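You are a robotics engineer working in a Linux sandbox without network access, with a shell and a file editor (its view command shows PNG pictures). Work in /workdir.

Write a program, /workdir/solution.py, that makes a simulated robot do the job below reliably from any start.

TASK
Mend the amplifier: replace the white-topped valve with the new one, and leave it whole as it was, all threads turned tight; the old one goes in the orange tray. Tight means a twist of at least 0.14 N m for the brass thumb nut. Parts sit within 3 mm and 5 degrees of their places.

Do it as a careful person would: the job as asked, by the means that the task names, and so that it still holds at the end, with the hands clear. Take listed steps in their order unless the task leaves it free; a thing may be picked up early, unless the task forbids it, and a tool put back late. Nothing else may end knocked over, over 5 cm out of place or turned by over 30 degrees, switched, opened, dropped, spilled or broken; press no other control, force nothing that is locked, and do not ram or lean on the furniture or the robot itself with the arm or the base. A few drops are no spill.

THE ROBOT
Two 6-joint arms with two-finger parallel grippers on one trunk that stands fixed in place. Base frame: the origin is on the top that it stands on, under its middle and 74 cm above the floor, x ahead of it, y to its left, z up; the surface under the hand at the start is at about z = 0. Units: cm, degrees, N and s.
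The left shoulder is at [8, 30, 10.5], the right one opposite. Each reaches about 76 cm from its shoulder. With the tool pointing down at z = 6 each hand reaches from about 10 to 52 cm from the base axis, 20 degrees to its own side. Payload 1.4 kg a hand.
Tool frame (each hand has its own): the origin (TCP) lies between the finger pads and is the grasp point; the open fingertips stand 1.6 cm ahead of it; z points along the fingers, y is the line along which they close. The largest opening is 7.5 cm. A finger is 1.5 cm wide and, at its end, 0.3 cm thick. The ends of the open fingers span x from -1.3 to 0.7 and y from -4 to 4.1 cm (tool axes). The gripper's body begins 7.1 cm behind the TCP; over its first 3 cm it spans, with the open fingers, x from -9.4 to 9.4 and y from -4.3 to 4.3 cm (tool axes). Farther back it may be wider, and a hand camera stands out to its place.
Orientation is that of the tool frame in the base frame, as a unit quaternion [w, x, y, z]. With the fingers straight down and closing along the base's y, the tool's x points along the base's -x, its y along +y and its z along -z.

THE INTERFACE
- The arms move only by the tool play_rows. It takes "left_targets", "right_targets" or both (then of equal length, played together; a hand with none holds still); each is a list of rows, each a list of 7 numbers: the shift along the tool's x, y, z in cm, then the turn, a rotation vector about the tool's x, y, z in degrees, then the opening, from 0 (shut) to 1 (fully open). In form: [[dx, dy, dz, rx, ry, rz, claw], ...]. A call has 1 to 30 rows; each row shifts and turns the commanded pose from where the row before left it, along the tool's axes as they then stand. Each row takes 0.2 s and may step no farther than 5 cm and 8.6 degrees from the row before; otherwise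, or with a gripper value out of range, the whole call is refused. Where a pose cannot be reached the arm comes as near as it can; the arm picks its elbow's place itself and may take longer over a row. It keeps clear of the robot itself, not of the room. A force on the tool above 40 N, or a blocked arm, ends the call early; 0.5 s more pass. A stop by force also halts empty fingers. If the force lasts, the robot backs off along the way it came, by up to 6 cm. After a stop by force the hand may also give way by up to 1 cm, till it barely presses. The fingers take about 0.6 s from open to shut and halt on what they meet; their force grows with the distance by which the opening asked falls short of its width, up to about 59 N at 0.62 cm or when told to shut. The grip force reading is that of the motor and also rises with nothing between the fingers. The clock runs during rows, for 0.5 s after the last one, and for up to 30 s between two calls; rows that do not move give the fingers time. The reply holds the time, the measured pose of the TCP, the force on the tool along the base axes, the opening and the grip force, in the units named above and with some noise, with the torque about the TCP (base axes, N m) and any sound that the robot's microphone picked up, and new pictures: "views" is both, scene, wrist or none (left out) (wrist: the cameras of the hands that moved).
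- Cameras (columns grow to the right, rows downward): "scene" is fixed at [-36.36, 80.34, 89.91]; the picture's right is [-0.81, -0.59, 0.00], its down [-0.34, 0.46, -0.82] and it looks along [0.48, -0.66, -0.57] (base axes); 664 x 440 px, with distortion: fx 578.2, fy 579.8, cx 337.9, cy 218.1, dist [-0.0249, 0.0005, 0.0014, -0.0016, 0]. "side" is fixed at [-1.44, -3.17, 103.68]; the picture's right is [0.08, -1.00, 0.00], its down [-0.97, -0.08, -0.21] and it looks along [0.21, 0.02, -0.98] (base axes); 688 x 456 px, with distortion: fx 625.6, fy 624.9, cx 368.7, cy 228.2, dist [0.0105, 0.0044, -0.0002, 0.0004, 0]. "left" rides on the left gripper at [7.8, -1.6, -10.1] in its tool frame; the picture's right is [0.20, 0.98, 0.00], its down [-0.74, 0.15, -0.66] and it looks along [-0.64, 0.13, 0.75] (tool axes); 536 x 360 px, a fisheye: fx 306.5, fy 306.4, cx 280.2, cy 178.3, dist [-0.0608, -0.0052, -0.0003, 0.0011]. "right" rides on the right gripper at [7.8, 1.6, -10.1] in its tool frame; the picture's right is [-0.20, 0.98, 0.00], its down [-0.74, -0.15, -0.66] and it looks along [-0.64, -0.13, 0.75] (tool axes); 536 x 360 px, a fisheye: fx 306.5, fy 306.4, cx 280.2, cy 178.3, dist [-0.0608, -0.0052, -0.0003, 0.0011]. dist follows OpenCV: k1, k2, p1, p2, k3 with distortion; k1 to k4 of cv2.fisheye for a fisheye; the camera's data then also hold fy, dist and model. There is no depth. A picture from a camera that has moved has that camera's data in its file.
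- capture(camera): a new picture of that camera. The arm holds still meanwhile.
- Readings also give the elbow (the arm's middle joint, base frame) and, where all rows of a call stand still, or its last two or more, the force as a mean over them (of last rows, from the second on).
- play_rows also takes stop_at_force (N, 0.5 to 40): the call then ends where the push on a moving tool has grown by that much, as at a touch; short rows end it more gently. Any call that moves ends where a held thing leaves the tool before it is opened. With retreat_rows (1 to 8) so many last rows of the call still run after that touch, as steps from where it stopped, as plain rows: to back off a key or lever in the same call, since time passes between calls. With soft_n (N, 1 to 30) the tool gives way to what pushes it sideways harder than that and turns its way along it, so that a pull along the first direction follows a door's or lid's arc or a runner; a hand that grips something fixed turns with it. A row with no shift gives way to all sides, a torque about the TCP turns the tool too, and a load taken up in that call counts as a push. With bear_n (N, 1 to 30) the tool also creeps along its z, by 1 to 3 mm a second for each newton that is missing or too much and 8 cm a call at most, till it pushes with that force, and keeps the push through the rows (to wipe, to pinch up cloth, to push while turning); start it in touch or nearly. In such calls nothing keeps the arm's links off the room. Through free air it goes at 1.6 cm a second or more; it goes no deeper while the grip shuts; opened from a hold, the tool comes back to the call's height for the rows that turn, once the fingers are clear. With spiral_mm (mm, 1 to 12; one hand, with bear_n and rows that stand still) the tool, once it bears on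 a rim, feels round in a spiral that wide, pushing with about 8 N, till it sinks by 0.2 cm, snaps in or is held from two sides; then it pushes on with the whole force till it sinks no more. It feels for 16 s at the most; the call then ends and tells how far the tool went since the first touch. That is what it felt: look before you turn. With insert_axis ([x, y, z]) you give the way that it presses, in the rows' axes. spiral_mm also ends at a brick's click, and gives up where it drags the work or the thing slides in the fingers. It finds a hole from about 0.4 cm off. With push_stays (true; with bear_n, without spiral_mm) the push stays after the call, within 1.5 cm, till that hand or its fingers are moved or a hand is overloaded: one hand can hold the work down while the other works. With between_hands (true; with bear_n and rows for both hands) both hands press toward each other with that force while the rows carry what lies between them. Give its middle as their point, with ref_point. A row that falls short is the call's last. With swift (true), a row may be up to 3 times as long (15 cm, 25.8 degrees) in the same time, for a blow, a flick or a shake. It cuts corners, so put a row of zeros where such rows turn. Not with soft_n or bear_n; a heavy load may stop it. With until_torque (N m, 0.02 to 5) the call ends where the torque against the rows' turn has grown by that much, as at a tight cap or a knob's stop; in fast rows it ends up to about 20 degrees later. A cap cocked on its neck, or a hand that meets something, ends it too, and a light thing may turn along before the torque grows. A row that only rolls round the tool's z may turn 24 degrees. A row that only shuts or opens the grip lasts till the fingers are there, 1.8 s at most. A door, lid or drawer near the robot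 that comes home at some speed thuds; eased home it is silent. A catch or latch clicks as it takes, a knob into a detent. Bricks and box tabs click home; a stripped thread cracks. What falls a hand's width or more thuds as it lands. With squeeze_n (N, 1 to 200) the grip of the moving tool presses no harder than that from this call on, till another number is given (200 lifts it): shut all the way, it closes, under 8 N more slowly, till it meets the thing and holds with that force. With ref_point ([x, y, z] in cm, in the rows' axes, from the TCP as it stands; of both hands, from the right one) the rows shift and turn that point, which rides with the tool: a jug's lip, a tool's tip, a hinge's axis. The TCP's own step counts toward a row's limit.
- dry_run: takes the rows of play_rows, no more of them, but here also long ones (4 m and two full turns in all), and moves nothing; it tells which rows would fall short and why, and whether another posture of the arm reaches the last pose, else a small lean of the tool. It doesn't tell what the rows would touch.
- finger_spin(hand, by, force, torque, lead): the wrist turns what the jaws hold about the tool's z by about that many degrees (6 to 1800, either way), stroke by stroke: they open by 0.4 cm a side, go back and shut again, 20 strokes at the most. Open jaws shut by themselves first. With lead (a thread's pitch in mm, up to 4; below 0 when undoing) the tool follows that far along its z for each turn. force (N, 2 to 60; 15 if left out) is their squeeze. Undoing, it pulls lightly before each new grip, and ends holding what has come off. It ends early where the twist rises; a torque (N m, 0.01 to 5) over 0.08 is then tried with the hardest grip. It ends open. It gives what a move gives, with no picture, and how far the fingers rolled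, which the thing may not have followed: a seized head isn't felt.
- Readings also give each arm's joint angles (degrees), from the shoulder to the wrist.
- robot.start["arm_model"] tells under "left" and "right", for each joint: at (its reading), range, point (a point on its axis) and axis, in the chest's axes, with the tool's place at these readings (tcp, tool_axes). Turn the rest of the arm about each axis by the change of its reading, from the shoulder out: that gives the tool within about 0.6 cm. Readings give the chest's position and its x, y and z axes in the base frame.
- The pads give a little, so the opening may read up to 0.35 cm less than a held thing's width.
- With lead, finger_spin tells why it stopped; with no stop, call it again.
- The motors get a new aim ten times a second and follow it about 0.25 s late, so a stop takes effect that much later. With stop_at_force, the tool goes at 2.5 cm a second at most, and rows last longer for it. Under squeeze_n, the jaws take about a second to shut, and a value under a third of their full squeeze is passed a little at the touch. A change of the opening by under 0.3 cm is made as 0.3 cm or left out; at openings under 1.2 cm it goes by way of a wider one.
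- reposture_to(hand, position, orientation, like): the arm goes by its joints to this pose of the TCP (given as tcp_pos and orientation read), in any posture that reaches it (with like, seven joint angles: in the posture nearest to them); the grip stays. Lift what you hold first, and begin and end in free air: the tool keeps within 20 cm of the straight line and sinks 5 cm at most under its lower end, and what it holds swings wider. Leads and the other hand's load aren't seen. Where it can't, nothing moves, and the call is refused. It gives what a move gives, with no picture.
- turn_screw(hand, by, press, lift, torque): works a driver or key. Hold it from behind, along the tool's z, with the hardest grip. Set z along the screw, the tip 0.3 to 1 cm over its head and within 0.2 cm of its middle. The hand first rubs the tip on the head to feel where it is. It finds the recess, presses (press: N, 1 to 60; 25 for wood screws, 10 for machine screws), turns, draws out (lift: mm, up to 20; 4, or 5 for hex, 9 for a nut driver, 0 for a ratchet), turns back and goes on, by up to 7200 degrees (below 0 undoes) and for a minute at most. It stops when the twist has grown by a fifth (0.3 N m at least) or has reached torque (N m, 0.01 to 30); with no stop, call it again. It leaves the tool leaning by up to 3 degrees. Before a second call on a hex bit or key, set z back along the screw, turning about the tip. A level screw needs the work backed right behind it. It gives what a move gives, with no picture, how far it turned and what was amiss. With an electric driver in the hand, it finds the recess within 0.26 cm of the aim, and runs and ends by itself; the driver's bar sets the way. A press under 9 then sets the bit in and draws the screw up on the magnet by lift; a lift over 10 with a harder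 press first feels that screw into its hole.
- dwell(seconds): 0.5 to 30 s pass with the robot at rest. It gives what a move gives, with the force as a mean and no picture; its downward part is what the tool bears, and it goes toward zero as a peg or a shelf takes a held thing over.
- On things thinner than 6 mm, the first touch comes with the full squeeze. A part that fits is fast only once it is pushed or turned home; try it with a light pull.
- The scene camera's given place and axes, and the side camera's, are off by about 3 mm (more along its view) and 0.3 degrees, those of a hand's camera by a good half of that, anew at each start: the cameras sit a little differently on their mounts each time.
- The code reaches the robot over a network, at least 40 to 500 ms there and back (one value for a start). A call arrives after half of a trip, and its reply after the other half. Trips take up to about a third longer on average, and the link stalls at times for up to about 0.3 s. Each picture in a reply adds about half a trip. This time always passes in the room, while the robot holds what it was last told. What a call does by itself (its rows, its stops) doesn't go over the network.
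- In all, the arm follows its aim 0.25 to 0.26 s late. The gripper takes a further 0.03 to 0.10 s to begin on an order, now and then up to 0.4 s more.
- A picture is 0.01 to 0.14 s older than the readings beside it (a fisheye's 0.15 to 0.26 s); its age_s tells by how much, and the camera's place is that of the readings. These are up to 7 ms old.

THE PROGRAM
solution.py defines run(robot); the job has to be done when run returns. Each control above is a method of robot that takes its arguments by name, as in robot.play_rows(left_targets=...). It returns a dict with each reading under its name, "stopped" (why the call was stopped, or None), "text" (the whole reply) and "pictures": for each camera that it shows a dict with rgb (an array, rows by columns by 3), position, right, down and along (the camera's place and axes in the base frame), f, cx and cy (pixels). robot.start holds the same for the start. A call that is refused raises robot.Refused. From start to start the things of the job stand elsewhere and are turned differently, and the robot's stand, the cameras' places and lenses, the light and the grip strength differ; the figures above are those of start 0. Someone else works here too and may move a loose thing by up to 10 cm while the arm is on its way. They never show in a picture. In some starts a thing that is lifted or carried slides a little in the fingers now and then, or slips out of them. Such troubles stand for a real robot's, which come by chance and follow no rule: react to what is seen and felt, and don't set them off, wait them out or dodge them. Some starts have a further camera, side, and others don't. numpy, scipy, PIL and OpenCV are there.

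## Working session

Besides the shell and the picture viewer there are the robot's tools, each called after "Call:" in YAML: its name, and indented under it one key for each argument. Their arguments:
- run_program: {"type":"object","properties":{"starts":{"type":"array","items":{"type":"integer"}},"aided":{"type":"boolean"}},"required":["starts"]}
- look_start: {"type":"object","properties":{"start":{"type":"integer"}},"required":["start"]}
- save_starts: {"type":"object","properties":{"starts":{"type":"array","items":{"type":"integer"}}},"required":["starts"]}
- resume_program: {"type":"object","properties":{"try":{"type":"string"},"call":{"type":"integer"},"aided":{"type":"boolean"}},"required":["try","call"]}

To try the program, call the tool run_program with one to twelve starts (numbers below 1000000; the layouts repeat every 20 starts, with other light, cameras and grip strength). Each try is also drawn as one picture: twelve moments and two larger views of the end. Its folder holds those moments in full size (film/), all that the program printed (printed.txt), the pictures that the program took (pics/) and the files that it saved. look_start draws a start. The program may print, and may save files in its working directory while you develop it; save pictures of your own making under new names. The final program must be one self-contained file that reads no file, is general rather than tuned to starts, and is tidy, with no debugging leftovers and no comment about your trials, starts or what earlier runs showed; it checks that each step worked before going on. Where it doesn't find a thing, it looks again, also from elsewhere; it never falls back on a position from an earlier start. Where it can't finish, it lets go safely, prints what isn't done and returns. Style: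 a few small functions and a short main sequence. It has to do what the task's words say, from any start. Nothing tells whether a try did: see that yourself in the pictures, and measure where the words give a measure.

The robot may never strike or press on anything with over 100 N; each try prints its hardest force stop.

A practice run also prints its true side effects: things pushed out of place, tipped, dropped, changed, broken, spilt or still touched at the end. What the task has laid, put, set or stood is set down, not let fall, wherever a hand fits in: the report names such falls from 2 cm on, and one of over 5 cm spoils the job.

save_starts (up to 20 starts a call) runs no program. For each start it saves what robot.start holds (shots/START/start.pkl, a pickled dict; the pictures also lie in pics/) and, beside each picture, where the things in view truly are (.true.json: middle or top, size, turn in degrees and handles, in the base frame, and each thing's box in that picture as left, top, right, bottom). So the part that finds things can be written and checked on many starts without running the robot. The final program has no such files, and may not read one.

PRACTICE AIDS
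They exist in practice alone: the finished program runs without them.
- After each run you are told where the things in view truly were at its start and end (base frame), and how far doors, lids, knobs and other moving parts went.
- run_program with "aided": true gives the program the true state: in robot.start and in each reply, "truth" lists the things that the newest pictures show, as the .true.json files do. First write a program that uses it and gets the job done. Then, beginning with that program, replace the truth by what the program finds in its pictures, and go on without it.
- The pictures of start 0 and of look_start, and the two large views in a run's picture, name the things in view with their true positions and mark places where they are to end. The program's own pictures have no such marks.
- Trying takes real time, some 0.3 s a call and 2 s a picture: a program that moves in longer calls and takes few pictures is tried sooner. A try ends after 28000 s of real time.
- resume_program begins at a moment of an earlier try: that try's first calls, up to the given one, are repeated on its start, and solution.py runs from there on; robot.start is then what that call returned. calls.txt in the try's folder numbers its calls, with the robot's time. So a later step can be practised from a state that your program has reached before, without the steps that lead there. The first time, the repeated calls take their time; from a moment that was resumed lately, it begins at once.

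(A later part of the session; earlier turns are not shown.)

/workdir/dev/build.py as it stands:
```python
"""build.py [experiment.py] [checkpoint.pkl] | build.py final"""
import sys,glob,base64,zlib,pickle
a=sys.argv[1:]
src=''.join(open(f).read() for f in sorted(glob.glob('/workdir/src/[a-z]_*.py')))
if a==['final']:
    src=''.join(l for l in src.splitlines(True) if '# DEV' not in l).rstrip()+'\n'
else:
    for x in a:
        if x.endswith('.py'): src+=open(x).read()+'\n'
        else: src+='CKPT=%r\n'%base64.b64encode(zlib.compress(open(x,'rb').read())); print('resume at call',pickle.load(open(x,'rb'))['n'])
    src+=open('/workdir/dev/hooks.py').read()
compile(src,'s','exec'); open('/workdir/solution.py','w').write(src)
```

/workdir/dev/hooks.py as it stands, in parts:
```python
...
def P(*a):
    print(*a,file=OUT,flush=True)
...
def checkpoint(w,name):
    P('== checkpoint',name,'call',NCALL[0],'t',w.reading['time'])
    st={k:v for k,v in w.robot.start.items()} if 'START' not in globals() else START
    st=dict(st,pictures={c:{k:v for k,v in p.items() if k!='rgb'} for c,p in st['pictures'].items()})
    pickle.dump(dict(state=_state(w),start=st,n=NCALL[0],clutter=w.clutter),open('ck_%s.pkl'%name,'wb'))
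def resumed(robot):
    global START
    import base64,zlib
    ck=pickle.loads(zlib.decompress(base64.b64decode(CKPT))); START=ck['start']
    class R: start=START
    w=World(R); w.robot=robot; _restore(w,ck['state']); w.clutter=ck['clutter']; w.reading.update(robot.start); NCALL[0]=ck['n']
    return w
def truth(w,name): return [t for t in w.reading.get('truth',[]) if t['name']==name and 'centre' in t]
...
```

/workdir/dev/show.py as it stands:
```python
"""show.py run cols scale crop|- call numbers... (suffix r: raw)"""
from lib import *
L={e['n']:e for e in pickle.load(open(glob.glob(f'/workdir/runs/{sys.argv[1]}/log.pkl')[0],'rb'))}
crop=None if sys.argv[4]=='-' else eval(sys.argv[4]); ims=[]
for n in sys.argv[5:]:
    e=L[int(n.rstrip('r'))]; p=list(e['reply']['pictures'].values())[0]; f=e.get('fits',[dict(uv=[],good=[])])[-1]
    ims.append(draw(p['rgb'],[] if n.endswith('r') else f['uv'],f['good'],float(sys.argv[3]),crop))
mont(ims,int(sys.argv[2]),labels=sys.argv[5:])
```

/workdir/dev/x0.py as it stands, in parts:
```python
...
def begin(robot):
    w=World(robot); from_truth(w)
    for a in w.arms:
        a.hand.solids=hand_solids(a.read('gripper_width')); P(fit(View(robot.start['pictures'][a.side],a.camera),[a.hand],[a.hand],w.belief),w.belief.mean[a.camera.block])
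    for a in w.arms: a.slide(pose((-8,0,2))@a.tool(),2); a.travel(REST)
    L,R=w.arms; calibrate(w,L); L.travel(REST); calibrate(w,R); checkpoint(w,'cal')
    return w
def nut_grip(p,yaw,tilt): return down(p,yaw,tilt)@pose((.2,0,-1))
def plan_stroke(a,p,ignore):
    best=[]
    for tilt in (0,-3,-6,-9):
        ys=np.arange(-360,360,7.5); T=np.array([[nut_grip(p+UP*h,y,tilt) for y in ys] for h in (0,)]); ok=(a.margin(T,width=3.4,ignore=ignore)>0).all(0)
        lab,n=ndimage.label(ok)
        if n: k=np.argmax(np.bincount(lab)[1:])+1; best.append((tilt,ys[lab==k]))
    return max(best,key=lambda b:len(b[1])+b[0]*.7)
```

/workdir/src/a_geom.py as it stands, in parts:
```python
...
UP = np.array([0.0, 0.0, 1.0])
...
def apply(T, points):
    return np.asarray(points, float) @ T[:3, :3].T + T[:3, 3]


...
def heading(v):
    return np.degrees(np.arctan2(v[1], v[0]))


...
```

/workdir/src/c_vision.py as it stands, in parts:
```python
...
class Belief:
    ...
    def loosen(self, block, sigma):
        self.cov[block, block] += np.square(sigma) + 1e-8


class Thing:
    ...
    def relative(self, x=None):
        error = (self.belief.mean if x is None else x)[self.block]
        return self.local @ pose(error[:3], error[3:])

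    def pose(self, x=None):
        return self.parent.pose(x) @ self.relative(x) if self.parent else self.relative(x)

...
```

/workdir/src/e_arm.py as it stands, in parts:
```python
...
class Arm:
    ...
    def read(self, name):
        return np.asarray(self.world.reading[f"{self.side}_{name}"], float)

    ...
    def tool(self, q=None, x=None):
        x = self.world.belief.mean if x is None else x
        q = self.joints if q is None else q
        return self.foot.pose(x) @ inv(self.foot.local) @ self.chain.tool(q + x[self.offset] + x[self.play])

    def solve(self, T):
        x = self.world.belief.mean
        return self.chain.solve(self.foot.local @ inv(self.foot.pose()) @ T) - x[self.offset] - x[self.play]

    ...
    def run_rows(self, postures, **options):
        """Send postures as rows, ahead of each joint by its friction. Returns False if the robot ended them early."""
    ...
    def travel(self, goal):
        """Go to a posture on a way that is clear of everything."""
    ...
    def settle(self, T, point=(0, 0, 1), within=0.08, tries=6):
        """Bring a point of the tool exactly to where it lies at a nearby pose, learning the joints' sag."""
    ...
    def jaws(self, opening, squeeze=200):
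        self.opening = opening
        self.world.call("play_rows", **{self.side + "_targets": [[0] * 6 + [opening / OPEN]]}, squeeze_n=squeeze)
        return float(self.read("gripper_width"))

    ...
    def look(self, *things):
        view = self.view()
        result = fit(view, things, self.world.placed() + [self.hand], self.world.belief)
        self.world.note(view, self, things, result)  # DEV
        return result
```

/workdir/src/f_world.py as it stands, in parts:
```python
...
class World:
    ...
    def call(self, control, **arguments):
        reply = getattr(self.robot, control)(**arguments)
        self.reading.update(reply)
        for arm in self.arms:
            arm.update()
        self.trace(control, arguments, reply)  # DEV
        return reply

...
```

```bash
cd /workdir; cat $(ls -d runs/* | tail -1)/log.txt | grep -v "look r" | cut -c1-230
```

```text
loose nut in amp [ 9.69 -0.   15.42] [-0. -0.  1.] F [-2.7 -1.7 -2.3] truth [([24.7, -10.1, 16.1], -47.0, 0)]
lifted nut in amp [ 9.76  0.06 17.05] [-0.02  0.    1.  ] F [-3.3 -2.8 -3. ] truth [([24.7, -10.2, 17.8], -47.0, 1)]
  #157 look l amplifier 0.82/228 guard 0.96/413 thumb nut 0.21/42
side nut in amp [ 9.73  0.09 17.08] [-0.01  0.    1.  ] F [-3.1 -2.2 -2.5] truth [([24.7, -10.2, 17.8], -47.0, 1)]
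== checkpoint lifted call 157 t 248.4
  #165 look l amplifier 0.79/228 guard 0.96/413 thumb nut 0.20/41
hover (0, 0) nut in amp [ 9.71 -0.03 16.27] [-0.02  0.01  1.  ] F [1.4 2.9 3.2] truth [([24.6, -10.1, 17.0], -47.0, 1)]
  down nut in amp [ 9.7   0.05 15.43] [-0.02  0.01  1.  ] F [1.9 3.  2.7] truth [([24.7, -10.1, 16.1], -47.0, 0)]
  #172 look l amplifier 0.83/229 guard 0.95/415 thumb nut 0.20/41
hover (0.15, 0) nut in amp [ 9.88  0.   16.25] [-0.02  0.01  1.  ] F [2.1 3.2 2.7] truth [([24.7, -10.3, 17.0], -47.0, 0)]
  down nut in amp [ 9.87 -0.01 15.99] [-0.01 -0.    1.  ] F [3.8 1.7 6.9] truth [([24.6, -10.3, 16.7], -47.0, 1)]
  #178 look l amplifier 0.80/229 guard 0.96/415 thumb nut 0.15/41
hover (0, 0.15) nut in amp [ 9.71  0.14 16.32] [-0.01 -0.    1.  ] F [-2.  -2.8 -2. ] truth [([24.8, -10.2, 17.1], -47.0, 1)]
  down nut in amp [ 9.69  0.07 15.42] [-0.02 -0.    1.  ] F [3.1 0.8 3.8] truth [([24.7, -10.1, 16.1], -48.0, 0)]
  #185 look l amplifier 0.78/227 guard 0.96/415 thumb nut 0.10/42
hover (-0.3, 0) nut in amp [ 9.33 -0.09 16.33] [-0.01 -0.01  1.  ] F [1.2 4.4 3.8] truth [([24.5, -9.8, 17.0], -48.0, 0)]
  down nut in amp [ 9.42 -0.03 16.03] [-0.01 -0.02  1.  ] F [1.4 3.4 7.1] truth [([24.6, -9.9, 16.8], -48.0, 1)]
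  #192 look l amplifier 0.81/227 guard 0.96/414 thumb nut 0.21/42
hover (0, -0.3) nut in amp [ 9.76 -0.23 16.23] [-0.01 -0.01  1.  ] F [3.8 2.9 2.3] truth [([24.4, -10.2, 16.9], -49.0, 0)]
  down nut in amp [ 9.8  -0.29 16.01] [-0.   -0.03  1.  ] F [3.3 1.1 5.5] truth [([24.3, -10.3, 16.7], -49.0, 2)]
  #203 look l amplifier 0.82/228 guard 0.97/416 thumb nut 0.17/42
hover (0, 0) nut in amp [ 9.69 -0.01 16.2 ] [-0.01 -0.03  1.  ] F [3.4 1.9 1.8] truth [([24.6, -10.1, 16.9], -49.0, 1)]
  down nut in amp [ 9.67  0.07 15.61] [-0.01 -0.03  1.  ] F [5.9 2.3 4.9] truth [([24.7, -10.1, 16.3], -49.0, 1)]
== checkpoint on call 205 t 284.5
stroke nut in amp [ 9.7   0.01 15.41] [-0.  0.  1.] F [ 0.4 -0.9 -1. ] truth [([24.7, -10.1, 16.1], -49.0, 0)]
== checkpoint u0 call 208 t 287.7
turned #212 t 295 tcp [ 9.77 -0.06 17.33] yaw -83.3 q3 84.3 F [4.6 5.1 3.9] M [-0.12  0.01  0.1 ] w 2.02 10.9
stroke nut in amp [ 9.7   0.01 15.37] [-0.  0.  1.] F [1.5 2.1 0.6] truth [([24.7, -10.1, 16.1], -166.0, 0)]
== checkpoint u1 call 215 t 298.1
turned #218 t 305 tcp [ 9.79 -0.02 17.22] yaw -83.5 q3 84.8 F [5.5 6.3 3.5] M [0.04 0.07 0.09] w 2.0 14.7
stroke nut in amp [ 9.7   0.   15.31] [-0. -0.  1.] F [2.8 2.8 2.9] truth [([24.7, -10.1, 16.1], 77.0, 0)]
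== checkpoint u2 call 221 t 307.8
turned #224 t 315 tcp [ 9.85 -0.02 17.12] yaw -84.1 q3 84.6 F [2.8 2.  0.6] M [0.17 0.03 0.12] w 2.02 12.1
stroke nut in amp [ 9.7   0.   15.28] [-0. -0.  1.] F [4.4 4.3 4. ] truth [([24.7, -10.1, 16.0], -49.0, 0)]
== checkpoint u3 call 227 t 318.0
turned #230 t 325 tcp [ 9.85 -0.03 17.08] yaw -84.5 q3 84.2 F [ 1.2  1.  -0.5] M [0.07 0.02 0.11] w 2.0 15.4
stroke nut in amp [ 9.7   0.   15.23] [-0. -0.  1.] F [ 0.8  1.9 -0.3] truth [([24.7, -10.1, 16.0], -177.0, 0)]
== checkpoint u4 call 233 t 328.0
turned #237 t 336 tcp [ 9.87 -0.07 17.06] yaw -84.6 q3 84.3 F [1.3 2.  0.2] M [0.06 0.04 0.14] w 1.98 15.3
stroke nut in amp [ 9.7   0.   15.21] [-0. -0.  1.] F [-0.4 -0.9 -0.6] truth [([24.7, -10.1, 16.0], 58.0, 0)]
== checkpoint u5 call 240 t 338.9
turned #243 t 346 tcp [ 9.84  0.04 17.08] yaw -84.8 q3 84.4 F [ 3.4  3.7 -0.6] M [ 0.07 -0.15  0.11] w 1.98 16.1
stroke nut in amp [ 9.7   0.   15.18] [-0. -0.  1.] F [3.5 3.8 2.8] truth [([24.7, -10.1, 15.9], -68.0, 0)]
== checkpoint u6 call 246 t 348.9
turned #249 t 356 tcp [ 9.79  0.05 16.99] yaw -84.6 q3 83.7 F [4.1 5.1 3.8] M [-0.12  0.08  0.09] w 2.02 13.1
stroke nut in amp [ 9.7   0.   15.14] [-0. -0.  1.] F [2.3 3.3 2.2] truth [([24.7, -10.1, 15.9], 158.0, 0)]
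== checkpoint u7 call 252 t 359.3
turned #255 t 366 tcp [ 9.83 -0.09 16.97] yaw -85.0 q3 83.9 F [1.5 3.4 1.6] M [ 0.14 -0.02  0.1 ] w 1.98 16.7
stroke nut in amp [ 9.7   0.   15.12] [-0. -0.  1.] F [4.8 5.  3.5] truth [([24.7, -10.1, 15.9], 24.0, 0)]
== checkpoint u8 call 258 t 369.7
turned #261 t 377 tcp [ 9.85  0.12 16.91] yaw -84.4 q3 83.8 F [3.8 2.3 1.6] M [0.01 0.09 0.1 ] w 2.02 14.6
stroke nut in amp [ 9.69 -0.   15.06] [-0. -0.  1.] F [3.5 2.6 2.5] truth [([24.7, -10.1, 15.8], -110.0, 0)]
== checkpoint u9 call 264 t 380.1
turned #267 t 387 tcp [ 9.84  0.02 16.96] yaw -84.0 q3 83.6 F [3.3 3.3 2.7] M [0.16 0.04 0.12] w 1.98 15.3
stroke nut in amp [ 9.69 -0.   15.04] [-0. -0.  1.] F [2.1 1.4 0.4] truth [([24.7, -10.1, 15.8], 117.0, 0)]
== checkpoint u10 call 270 t 390.3
turned #273 t 397 tcp [ 9.86 -0.04 16.87] yaw -84.3 q3 83.7 F [ 0.3  0.1 -0.7] M [ 0.12 -0.09  0.1 ] w 2.04 7.2
stroke nut in amp [ 9.69 -0.   14.98] [-0. -0.  1.] F [5.1 4.4 4.3] truth [([24.7, -10.1, 15.8], -13.0, 0)]
== checkpoint u11 call 276 t 400.6
turned #279 t 408 tcp [ 9.75 -0.03 16.88] yaw -84.3 q3 83.2 F [6.  6.7 6.3] M [-0.23  0.05  0.12] w 1.98 14.9
stroke nut in amp [ 9.69 -0.   14.94] [-0. -0.  1.] F [2.8 6.3 4.5] truth [([24.7, -10.1, 15.7], -156.0, 0)]
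== checkpoint u12 call 282 t 411.4
turned #285 t 418 tcp [ 9.7  -0.04 16.79] yaw -84.1 q3 85.5 F [2.5 3.6 3.4] M [-0.1  -0.04  0.11] w 2.04 8.2
stroke nut in amp [ 9.69 -0.   14.92] [-0. -0.  1.] F [-0.3  0.   0.6] truth [([24.7, -10.1, 15.7], 62.0, 0)]
== checkpoint u13 call 288 t 421.8
turned #291 t 429 tcp [ 9.77 -0.08 16.75] yaw -83.9 q3 85.4 F [3.9 3.3 3.7] M [0.13 0.01 0.11] w 2.04 10.4
stroke nut in amp [ 9.69 -0.   14.87] [-0. -0.  1.] F [1.1 2.8 2.6] truth [([24.7, -10.1, 15.6], -77.0, 0)]
== checkpoint u14 call 294 t 432.6
```

```bash
cd /workdir
cat > dev/x1.py <<'E'
def run(robot):
    w=resumed(robot); L,R=w.arms
    a=R; nut=w.nuts[1]; S=(w.amplifier,w.guard,nut); A=w.amplifier
    mid=lambda:apply(nut.pose(),(0,0,.9))
    def show(tag):
        w.call('capture',camera='right')
        P(tag,'yaw %.1f'%heading(a.tool()[:3,0]),'lag %.2f'%(a.chain.solve(a.command)-a.joints)[5],'Mtool %.2f'%(a.read('moment')@a.tool()[:3,2]),a.read('grasp_force'),[(t['centre'],t['yaw']) for t in truth(w,'brass thumb nut')][-1:],truth(w,'valve amplifier')[0]['yaw'])
    tilt,ys=plan_stroke(a,mid(),[nut,w.guard])
    for rep in range(2):
        a.settle(nut_grip(mid(),ys[-1],tilt),within=.15); a.jaws(0,12)
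        ok=a.run_rows(a.solve(np.array([nut_grip(mid(),y,tilt) for y in ys[-2::-1]])),until_torque=.1); show('stroke %s'%ok)
        y0=ys[np.argmin(abs((ys-heading(a.tool()[:3,0])+180)%360-180))]
        a.jaws(3.4); a.run_rows(a.solve(np.array([nut_grip(mid()+UP*.1,y,tilt) for y in np.linspace(y0,ys[-1],9)])),swift=True)
        if not ok: break
    w.belief.loosen(nut.block,[0,0,.2,0,0,0]); a.look(*S); P(nut.relative()[:3,3])
    a.settle(nut_grip(mid(),ys[-1],tilt),within=.15); checkpoint(w,'snug'); y=ys[-1]
    for sq in (8,12,16,22,30,40,200):
        a.jaws(0,sq)
        for k in range(4):
            y-=4.5; a.run_rows([a.solve(nut_grip(mid(),y+d,tilt)) for d in (3,1.5,0)]); show('sq %d'%sq)
E
cd dev; python3 build.py x0.py x1.py ../runs/010_start16/ck_u14.pkl; python3 show.py '010*' 3 3 180,30,400,210 165r 165 164r
```

```text
resume at call 294
```

Call:
resume_program:
  try: "010_start16"
  call: 294
  aided: true

```text
start 16: the program ran to its end; ended at 531 s after 78 calls; force stops 0; side effects: va amp is still touched; picture: runs/011_start16/film.png
truly, at the start (base frame, cm): valve amplifier middle [27.7, -0.4, 8.0], turned -89.0 degrees; valve guard middle [24.5, -0.4, 14.1], turned -89.0 degrees; valve middle [24.4, 4.6, 8.8], turned -89.0 degrees; valve middle [33.6, -18.3, 1.5], turned 44.0 degrees; valve middle [24.6, -5.4, 8.8], turned -89.0 degrees; brass thumb nut middle [24.3, 9.3, 15.5], turned -89.0 degrees; brass thumb nut middle [24.7, -10.1, 15.5], turned -89.0 degrees; white-topped valve middle [24.5, -0.4, 8.8], turned -89.0 degrees; orange tray top [42.7, 10.0, 0.4], turned -90.0 degrees; microphone grille middle [42.7, 27.0, 2.4], turned -90.0 degrees; blue microphone sleeve middle [42.7, 35.0, 3.3],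 turned -90.0 degrees; valve holder middle [41.7, -32.0, 1.7], turned 90.0 degrees; orange rubber damper middle [34.7, 28.0, 0.4], turned -90.0 degrees; yellow foam liner middle [34.7, 35.0, 1.5], turned -90.0 degrees; microphone capsule middle [27.7, 28.0, 1.1], turned -90.0 degrees; stand stem middle [27.7, 35.0, 2.4], turned -90.0 degrees
truly, at the end (base frame, cm): valve amplifier middle [27.7, -0.4, 8.0], turned -89.0 degrees; valve guard middle [24.5, -0.4, 14.1], turned -89.0 degrees; valve middle [24.4, 4.6, 8.8], turned -89.0 degrees; valve middle [33.6, -18.3, 1.5], turned 44.0 degrees; valve middle [24.6, -5.4, 8.8], turned -89.0 degrees; brass thumb nut middle [24.3, 9.3, 15.5], turned -89.0 degrees; brass thumb nut middle [23.7, -13.2, 0.8], turned 151.0 degrees; white-topped valve middle [24.5, -0.4, 8.8], turned -89.0 degrees; orange tray top [42.7, 10.0, 0.4], turned -90.0 degrees; valve amplifier volume knob middle [20.1, -9.3, 2.7], turned to -0.0 degrees (shut -135.0, open 135.0); orange tray middle [42.7, 10.0, 1.4], turned -90.0 degrees; valve holder middle [41.7, -32.0, 1.7], turned 90.0 degrees; amplifier leaflet middle [62.1, -5.1, 13.3], turned -92.0 degrees; microphone capsule middle [27.7, 28.0, 1.1], turned -90.0 degrees; orange rubber damper middle [34.7, 28.0, 0.4], turned -90.0 degrees; microphone grille middle [42.7, 27.0, 2.4], turned -90.0 degrees
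truly, parts that move: valve amplifier volume knob turns from -135 (shut) to 135 (open) degrees: 0 at the start, 0 to 0 on the way, -0 at the end
```

```bash
cd /workdir; cat $(ls -d runs/* | tail -1)/log.txt | grep -v "look r" | cut -c1-230
```

```text
stroke True yaw -179.5 lag 1.98 Mtool -0.14 12.4 [([23.7, -13.2, 0.8], 151.0)] -89.0
stroke True yaw -179.6 lag 1.85 Mtool -0.10 12.4 [([23.7, -13.2, 0.8], 151.0)] -89.0
[ 9.69 -0.   14.86]
== checkpoint snug call 309 t 485.1
sq 8 yaw -26.2 lag 2.12 Mtool -0.10 6.8 [([23.7, -13.2, 0.8], 151.0)] -89.0
sq 8 yaw -31.1 lag 1.75 Mtool -0.12 7.1 [([23.7, -13.2, 0.8], 151.0)] -89.0
sq 8 yaw -35.3 lag 2.29 Mtool -0.03 6.4 [([23.7, -13.2, 0.8], 151.0)] -89.0
sq 8 yaw -39.9 lag 1.81 Mtool -0.08 6.5 [([23.7, -13.2, 0.8], 151.0)] -89.0
sq 12 yaw -44.4 lag 2.08 Mtool -0.13 10.7 [([23.7, -13.2, 0.8], 151.0)] -89.0
sq 12 yaw -48.6 lag 2.54 Mtool -0.12 11.3 [([23.7, -13.2, 0.8], 151.0)] -89.0
sq 12 yaw -53.5 lag 1.95 Mtool -0.11 10.9 [([23.7, -13.2, 0.8], 151.0)] -89.0
sq 12 yaw -57.8 lag 2.09 Mtool -0.08 11.9 [([23.7, -13.2, 0.8], 151.0)] -89.0
sq 16 yaw -62.3 lag 2.10 Mtool -0.11 11.0 [([23.7, -13.2, 0.8], 151.0)] -89.0
sq 16 yaw -67.1 lag 1.85 Mtool -0.10 16.4 [([23.7, -13.2, 0.8], 151.0)] -89.0
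sq 16 yaw -71.5 lag 1.87 Mtool -0.09 16.8 [([23.7, -13.2, 0.8], 151.0)] -89.0
sq 16 yaw -75.7 lag 2.22 Mtool -0.12 17.0 [([23.7, -13.2, 0.8], 151.0)] -89.0
sq 22 yaw -80.0 lag 2.30 Mtool -0.15 22.9 [([23.7, -13.2, 0.8], 151.0)] -89.0
sq 22 yaw -84.9 lag 2.11 Mtool -0.12 23.7 [([23.7, -13.2, 0.8], 151.0)] -89.0
sq 22 yaw -89.3 lag 2.00 Mtool -0.13 23.2 [([23.7, -13.2, 0.8], 151.0)] -89.0
sq 22 yaw -93.8 lag 2.12 Mtool -0.15 23.2 [([23.7, -13.2, 0.8], 151.0)] -89.0
sq 30 yaw -98.5 lag 2.00 Mtool -0.12 27.7 [([23.7, -13.2, 0.8], 151.0)] -89.0
sq 30 yaw -103.0 lag 2.01 Mtool -0.04 28.3 [([23.7, -13.2, 0.8], 151.0)] -89.0
sq 30 yaw -106.9 lag 2.56 Mtool -0.15 27.5 [([23.7, -13.2, 0.8], 151.0)] -89.0
sq 30 yaw -111.4 lag 2.52 Mtool -0.13 27.7 [([23.7, -13.2, 0.8], 151.0)] -89.0
sq 40 yaw -116.2 lag 2.26 Mtool -0.15 34.1 [([23.7, -13.2, 0.8], 151.0)] -89.0
sq 40 yaw -120.6 lag 2.32 Mtool -0.13 34.3 [([23.7, -13.2, 0.8], 151.0)] -89.0
sq 40 yaw -125.3 lag 2.18 Mtool -0.11 34.1 [([23.7, -13.2, 0.8], 151.0)] -89.0
sq 40 yaw -129.8 lag 2.14 Mtool -0.12 33.8 [([23.7, -13.2, 0.8], 151.0)] -89.0
sq 200 yaw -134.1 lag 2.30 Mtool -0.06 57.0 [([23.7, -13.2, 0.8], 151.0)] -89.0
sq 200 yaw -138.3 lag 2.50 Mtool -0.13 57.3 [([23.7, -13.2, 0.8], 151.0)] -89.0
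sq 200 yaw -143.1 lag 2.37 Mtool -0.08 57.1 [([23.7, -13.2, 0.8], 151.0)] -89.0
sq 200 yaw -147.3 lag 2.66 Mtool -0.15 57.3 [([23.7, -13.2, 0.8], 151.0)] -89.0
```

View /workdir/v/z.png

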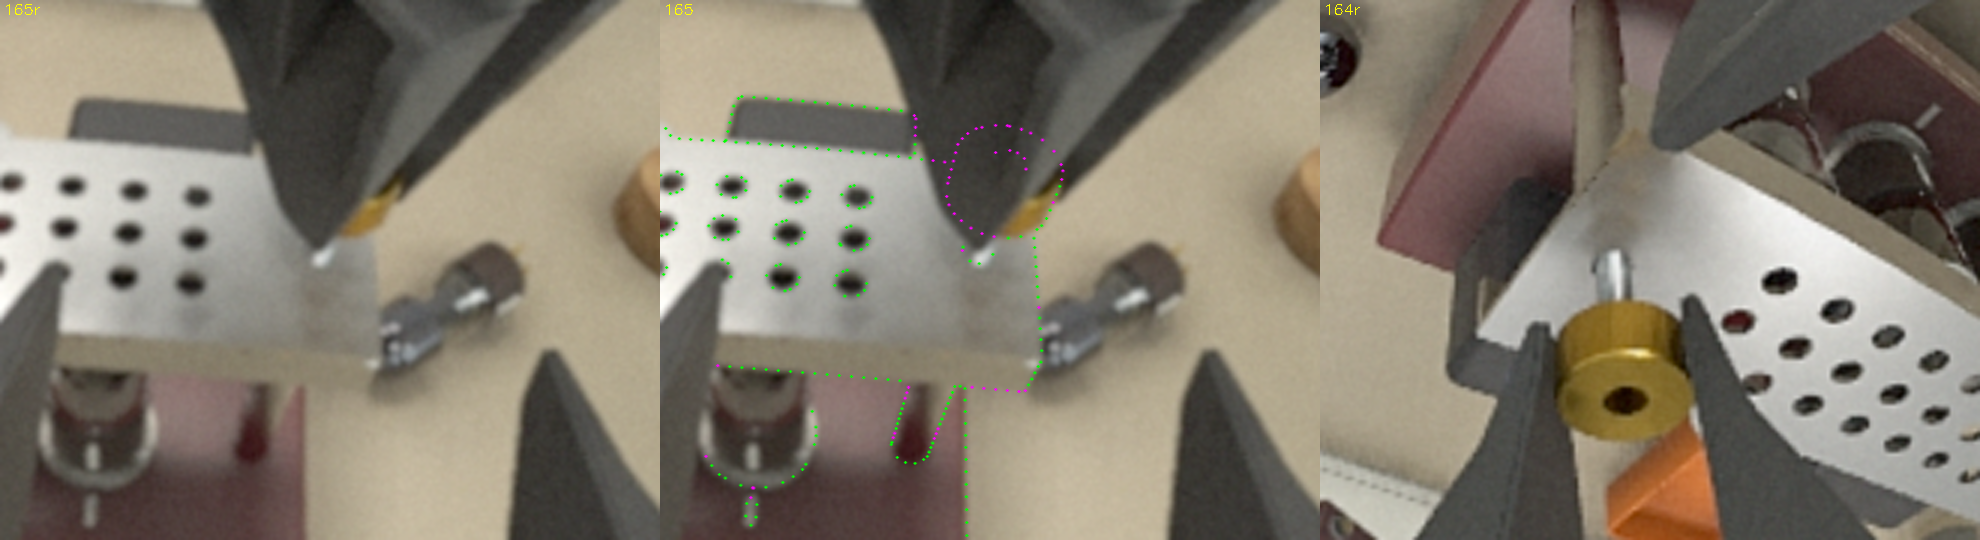

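```bash
cd /workdir
cat > dev/x1.py <<'E'
def run(robot):
    w=begin(robot); L,R=w.arms
    a=R; nut=w.nuts[1]; S=(w.amplifier,w.guard,nut); A=w.amplifier
    mid=lambda:apply(nut.pose(),(0,0,.9))
    def show(tag):
        w.call('capture',camera='right')
        P(tag,'yaw %.1f'%heading(a.tool()[:3,0]),'lag %.2f'%(a.chain.solve(a.command)-a.joints)[5],'M %.2f'%(a.read('moment')@a.tool()[:3,2]),a.read('grasp_force'),[(t['centre'][2],t['yaw']) for t in truth(w,'brass thumb nut')][-1:],truth(w,'valve amplifier')[0]['yaw'])
    tilt,ys=plan_stroke(a,mid(),[nut,w.guard]); a.opening=3.4; y=ys.mean(); P(tilt,ys[[0,-1]])
    a.travel(a.solve(nut_grip(mid()+UP*1.8,y,-12))); a.look(*S)
    a.settle(nut_grip(mid(),y,tilt)); a.look(*S); a.settle(nut_grip(mid(),y,tilt)); a.jaws(0,25); show('shut')
    for k in range(8):
        y+=7.5; a.run_rows([a.solve(nut_grip(mid(),y-d,tilt)) for d in (5,2.5,0)]); show('undo')
    for sq in (6,6,6,6,9,12,16,22,30,40,200):
        a.jaws(0,sq)
        for k in range(2):
            y-=7.5 if sq==6 else 6; a.run_rows([a.solve(nut_grip(mid(),y+d,tilt)) for d in (4,2,0)]); show('sq %d'%sq)
E
cd dev; python3 build.py x0.py x1.py
```

```text
(no output)
```

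Call:
run_program:
  starts: [16,36]
  aided: true

```text
start 16: the program ran to its end; ended at 93 s after 96 calls; force stops 0; side effects: va nut1 is still touched; picture: runs/012_start16/film.png
truly, at the start (base frame, cm): valve amplifier middle [27.7, -0.4, 8.0], turned -89.0 degrees; valve guard middle [24.5, -0.4, 14.1], turned -89.0 degrees; valve middle [24.4, 4.6, 8.8], turned -89.0 degrees; valve middle [33.6, -18.3, 1.5], turned 44.0 degrees; valve middle [24.6, -5.4, 8.8], turned -89.0 degrees; brass thumb nut middle [24.3, 9.3, 15.5], turned -89.0 degrees; brass thumb nut middle [24.7, -10.1, 15.5], turned -89.0 degrees; white-topped valve middle [24.5, -0.4, 8.8], turned -89.0 degrees; orange tray top [42.7, 10.0, 0.4], turned -90.0 degrees; microphone grille middle [42.7, 27.0, 2.4], turned -90.0 degrees; blue microphone sleeve middle [42.7, 35.0, 3.3], turned -90.0 degrees; valve holder middle [41.7, -32.0, 1.7], turned 90.0 degrees; orange rubber damper middle [34.7, 28.0, 0.4], turned -90.0 degrees; yellow foam liner middle [34.7, 35.0, 1.5], turned -90.0 degrees; microphone capsule middle [27.7, 28.0, 1.1], turned -90.0 degrees; stand stem middle [27.7, 35.0, 2.4], turned -90.0 degrees
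truly, at the end (base frame, cm): valve amplifier middle [27.7, -0.4, 8.0], turned -89.0 degrees; valve guard middle [24.5, -0.4, 14.1], turned -89.0 degrees; valve middle [24.4, 4.6, 8.8], turned -89.0 degrees; valve middle [33.6, -18.3, 1.5], turned 44.0 degrees; valve middle [24.6, -5.4, 8.8], turned -89.0 degrees; brass thumb nut middle [24.3, 9.3, 15.5], turned -89.0 degrees; brass thumb nut middle [24.7, -10.1, 15.5], turned -108.0 degrees; white-topped valve middle [24.5, -0.4, 8.8], turned -89.0 degrees; orange tray top [42.7, 10.0, 0.4], turned -90.0 degrees; valve amplifier volume knob middle [20.1, -9.3, 2.7], turned to -0.0 degrees (shut -135.0, open 135.0); orange tray middle [42.7, 10.0, 1.4], turned -90.0 degrees; valve holder middle [41.7, -32.0, 1.7], turned 90.0 degrees; microphone capsule middle [27.7, 28.0, 1.1], turned -90.0 degrees; microphone grille middle [42.7, 27.0, 2.4], turned -90.0 degrees; orange rubber damper middle [34.7, 28.0, 0.4], turned -90.0 degrees; yellow foam liner middle [34.7, 35.0, 1.5], turned -90.0 degrees
truly, parts that move: valve amplifier volume knob turns from -135 (shut) to 135 (open) degrees: 0 at the start, 0 to 0 on the way, -0 at the end

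start 36: the program ran to its end; ended at 105 s after 100 calls; force stops 0; side effects: va nut1 is still touched; picture: runs/012_start36/film.png
truly, at the start (base frame, cm): valve amplifier middle [27.7, -0.4, 8.0], turned -89.0 degrees; valve guard middle [24.5, -0.4, 14.1], turned -89.0 degrees; valve middle [24.4, 4.6, 8.8], turned -89.0 degrees; valve middle [33.6, -18.3, 1.5], turned 44.0 degrees; valve middle [24.6, -5.4, 8.8], turned -89.0 degrees; brass thumb nut middle [24.3, 9.3, 15.5], turned -89.0 degrees; brass thumb nut middle [24.7, -10.1, 15.5], turned -89.0 degrees; white-topped valve middle [24.5, -0.4, 8.8], turned -89.0 degrees; orange tray top [42.7, 10.0, 0.4], turned -90.0 degrees; microphone grille middle [42.7, 27.0, 2.4], turned -90.0 degrees; blue microphone sleeve middle [42.7, 35.0, 3.3], turned -90.0 degrees; valve holder middle [41.7, -32.0, 1.7], turned 90.0 degrees; orange rubber damper middle [34.7, 28.0, 0.4], turned -90.0 degrees; yellow foam liner middle [34.7, 35.0, 1.5], turned -90.0 degrees; microphone capsule middle [27.7, 28.0, 1.1], turned -90.0 degrees; stand stem middle [27.7, 35.0, 2.4], turned -90.0 degrees
truly, at the end (base frame, cm): valve amplifier middle [27.7, -0.4, 8.0], turned -89.0 degrees; valve guard middle [24.5, -0.4, 14.1], turned -89.0 degrees; valve middle [24.4, 4.6, 8.8], turned -89.0 degrees; valve middle [33.6, -18.3, 1.5], turned 44.0 degrees; valve middle [24.6, -5.4, 8.8], turned -89.0 degrees; brass thumb nut middle [24.3, 9.3, 15.5], turned -89.0 degrees; brass thumb nut middle [24.7, -10.1, 15.5], turned -107.0 degrees; white-topped valve middle [24.5, -0.4, 8.8], turned -89.0 degrees; orange tray top [42.7, 10.0, 0.4], turned -90.0 degrees; valve amplifier volume knob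 middle [20.1, -9.3, 2.7], turned to -0.0 degrees (shut -135.0, open 135.0); orange tray middle [42.7, 10.0, 1.4], turned -90.0 degrees; valve holder middle [41.7, -32.0, 1.7], turned 90.0 degrees; microphone capsule middle [27.7, 28.0, 1.1], turned -90.0 degrees; microphone grille middle [42.7, 27.0, 2.4], turned -90.0 degrees; orange rubber damper middle [34.7, 28.0, 0.4], turned -90.0 degrees; yellow foam liner middle [34.7, 35.0, 1.5], turned -90.0 degrees
truly, parts that move: valve amplifier volume knob turns from -135 (shut) to 135 (open) degrees: 0 at the start, 0 to 0 on the way, -0 at the end
```

```bash
cd /workdir; for d in $(ls -d runs/* | tail -2); do cat $d/log.txt | grep -v "look" | tail -n +6 | cut -c1-130; done
```

```text
0 [-255.  -15.]
shut yaw -134.9 lag 0.13 M -0.01 21.5 [(15.6, -89.0)] -89.0
undo yaw -128.5 lag -1.04 M 0.17 21.5 [(15.6, -83.0)] -89.0
undo yaw -121.0 lag -0.85 M 0.10 21.6 [(15.6, -76.0)] -89.0
undo yaw -113.3 lag -0.80 M 0.10 22.1 [(15.6, -68.0)] -89.0
undo yaw -105.5 lag -0.57 M 0.06 21.4 [(15.6, -60.0)] -89.0
undo yaw -98.3 lag -0.75 M 0.09 21.8 [(15.6, -53.0)] -89.0
undo yaw -90.6 lag -0.74 M 0.12 21.3 [(15.6, -46.0)] -89.0
undo yaw -83.0 lag -0.67 M 0.09 21.9 [(15.6, -38.0)] -89.0
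undo yaw -75.7 lag -0.93 M 0.06 21.9 [(15.6, -31.0)] -89.0
sq 6 yaw -82.0 lag 0.99 M -0.11 8.1 [(15.6, -37.0)] -89.0
sq 6 yaw -89.9 lag 0.84 M -0.10 7.6 [(15.6, -44.0)] -89.0
sq 6 yaw -97.3 lag 0.86 M -0.11 7.6 [(15.6, -52.0)] -89.0
sq 6 yaw -104.8 lag 0.82 M -0.08 7.7 [(15.6, -59.0)] -89.0
sq 6 yaw -112.5 lag 0.64 M -0.11 7.3 [(15.6, -67.0)] -89.0
sq 6 yaw -119.5 lag 1.07 M -0.14 7.4 [(15.6, -73.0)] -89.0
sq 6 yaw -127.0 lag 0.96 M -0.16 7.3 [(15.6, -81.0)] -89.0
sq 6 yaw -134.1 lag 1.47 M -0.14 7.3 [(15.6, -86.0)] -89.0
sq 9 yaw -140.4 lag 1.10 M -0.12 9.3 [(15.6, -86.0)] -89.0
sq 9 yaw -146.5 lag 1.20 M -0.14 9.4 [(15.6, -87.0)] -89.0
sq 12 yaw -152.4 lag 1.27 M -0.11 8.7 [(15.6, -87.0)] -89.0
sq 12 yaw -158.7 lag 1.04 M -0.06 11.0 [(15.6, -87.0)] -89.0
sq 16 yaw -164.2 lag 1.46 M -0.19 16.1 [(15.6, -89.0)] -89.0
sq 16 yaw -169.7 lag 1.86 M -0.16 16.0 [(15.5, -92.0)] -89.0
sq 22 yaw -175.5 lag 2.04 M -0.29 22.1 [(15.5, -96.0)] -89.0
sq 22 yaw 178.6 lag 2.18 M -0.21 23.5 [(15.5, -96.0)] -89.0
sq 30 yaw 172.2 lag 1.68 M -0.21 28.8 [(15.5, -96.0)] -89.0
sq 30 yaw 166.1 lag 1.82 M -0.13 28.0 [(15.5, -96.0)] -89.0
sq 40 yaw 160.3 lag 1.89 M -0.23 32.5 [(15.5, -96.0)] -89.0
sq 40 yaw 154.6 lag 2.17 M -0.27 32.8 [(15.5, -97.0)] -89.0
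sq 200 yaw 149.0 lag 2.59 M -0.35 56.7 [(15.5, -103.0)] -89.0
sq 200 yaw 143.7 lag 3.18 M -0.45 57.4 [(15.5, -108.0)] -89.0
0 [-255.  -15.]
shut yaw -135.2 lag -0.28 M -0.03 22.3 [(15.6, -89.0)] -89.0
undo yaw -128.3 lag -1.03 M 0.17 22.8 [(15.6, -82.0)] -89.0
undo yaw -120.5 lag -0.68 M 0.07 21.8 [(15.6, -75.0)] -89.0
undo yaw -112.9 lag -0.68 M 0.15 22.2 [(15.6, -67.0)] -89.0
undo yaw -105.8 lag -0.82 M 0.12 21.9 [(15.6, -60.0)] -89.0
undo yaw -98.0 lag -0.71 M 0.08 22.5 [(15.6, -53.0)] -89.0
undo yaw -90.7 lag -0.78 M 0.08 21.7 [(15.6, -45.0)] -89.0
undo yaw -83.5 lag -0.94 M 0.12 22.9 [(15.6, -38.0)] -89.0
undo yaw -75.5 lag -0.59 M 0.09 22.8 [(15.6, -30.0)] -89.0
sq 6 yaw -82.2 lag 0.71 M -0.05 7.3 [(15.6, -36.0)] -89.0
sq 6 yaw -89.8 lag 0.52 M -0.12 7.3 [(15.6, -44.0)] -89.0
sq 6 yaw -97.3 lag 0.68 M -0.08 7.6 [(15.6, -51.0)] -89.0
sq 6 yaw -104.8 lag 0.64 M -0.11 7.9 [(15.6, -59.0)] -89.0
sq 6 yaw -112.0 lag 0.93 M -0.12 7.2 [(15.6, -66.0)] -89.0
sq 6 yaw -119.5 lag 0.86 M -0.07 7.9 [(15.6, -73.0)] -89.0
sq 6 yaw -126.8 lag 1.18 M -0.10 7.5 [(15.6, -80.0)] -89.0
sq 6 yaw -134.0 lag 1.40 M -0.11 7.8 [(15.6, -86.0)] -89.0
sq 9 yaw -140.1 lag 1.15 M -0.15 8.7 [(15.6, -87.0)] -89.0
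sq 9 yaw -146.3 lag 1.04 M -0.15 9.6 [(15.6, -87.0)] -89.0
sq 12 yaw -152.2 lag 1.10 M -0.12 8.9 [(15.6, -87.0)] -89.0
sq 12 yaw -158.3 lag 0.94 M -0.16 7.5 [(15.6, -87.0)] -89.0
sq 16 yaw -163.8 lag 1.52 M -0.16 15.4 [(15.6, -88.0)] -89.0
sq 16 yaw -169.8 lag 1.61 M -0.28 15.5 [(15.5, -91.0)] -89.0
sq 22 yaw -175.3 lag 2.11 M -0.30 21.9 [(15.5, -95.0)] -89.0
sq 22 yaw 178.7 lag 2.09 M -0.23 23.3 [(15.5, -96.0)] -89.0
sq 30 yaw 172.4 lag 1.62 M -0.22 28.4 [(15.5, -96.0)] -89.0
sq 30 yaw 166.1 lag 1.68 M -0.12 27.7 [(15.5, -96.0)] -89.0
sq 40 yaw 160.4 lag 1.89 M -0.17 32.4 [(15.5, -96.0)] -89.0
sq 40 yaw 155.1 lag 2.46 M -0.29 33.0 [(15.5, -97.0)] -89.0
sq 200 yaw 149.8 lag 3.20 M -0.40 56.7 [(15.5, -102.0)] -89.0
sq 200 yaw 143.9 lag 3.22 M -0.44 56.5 [(15.5, -107.0)] -89.0
```

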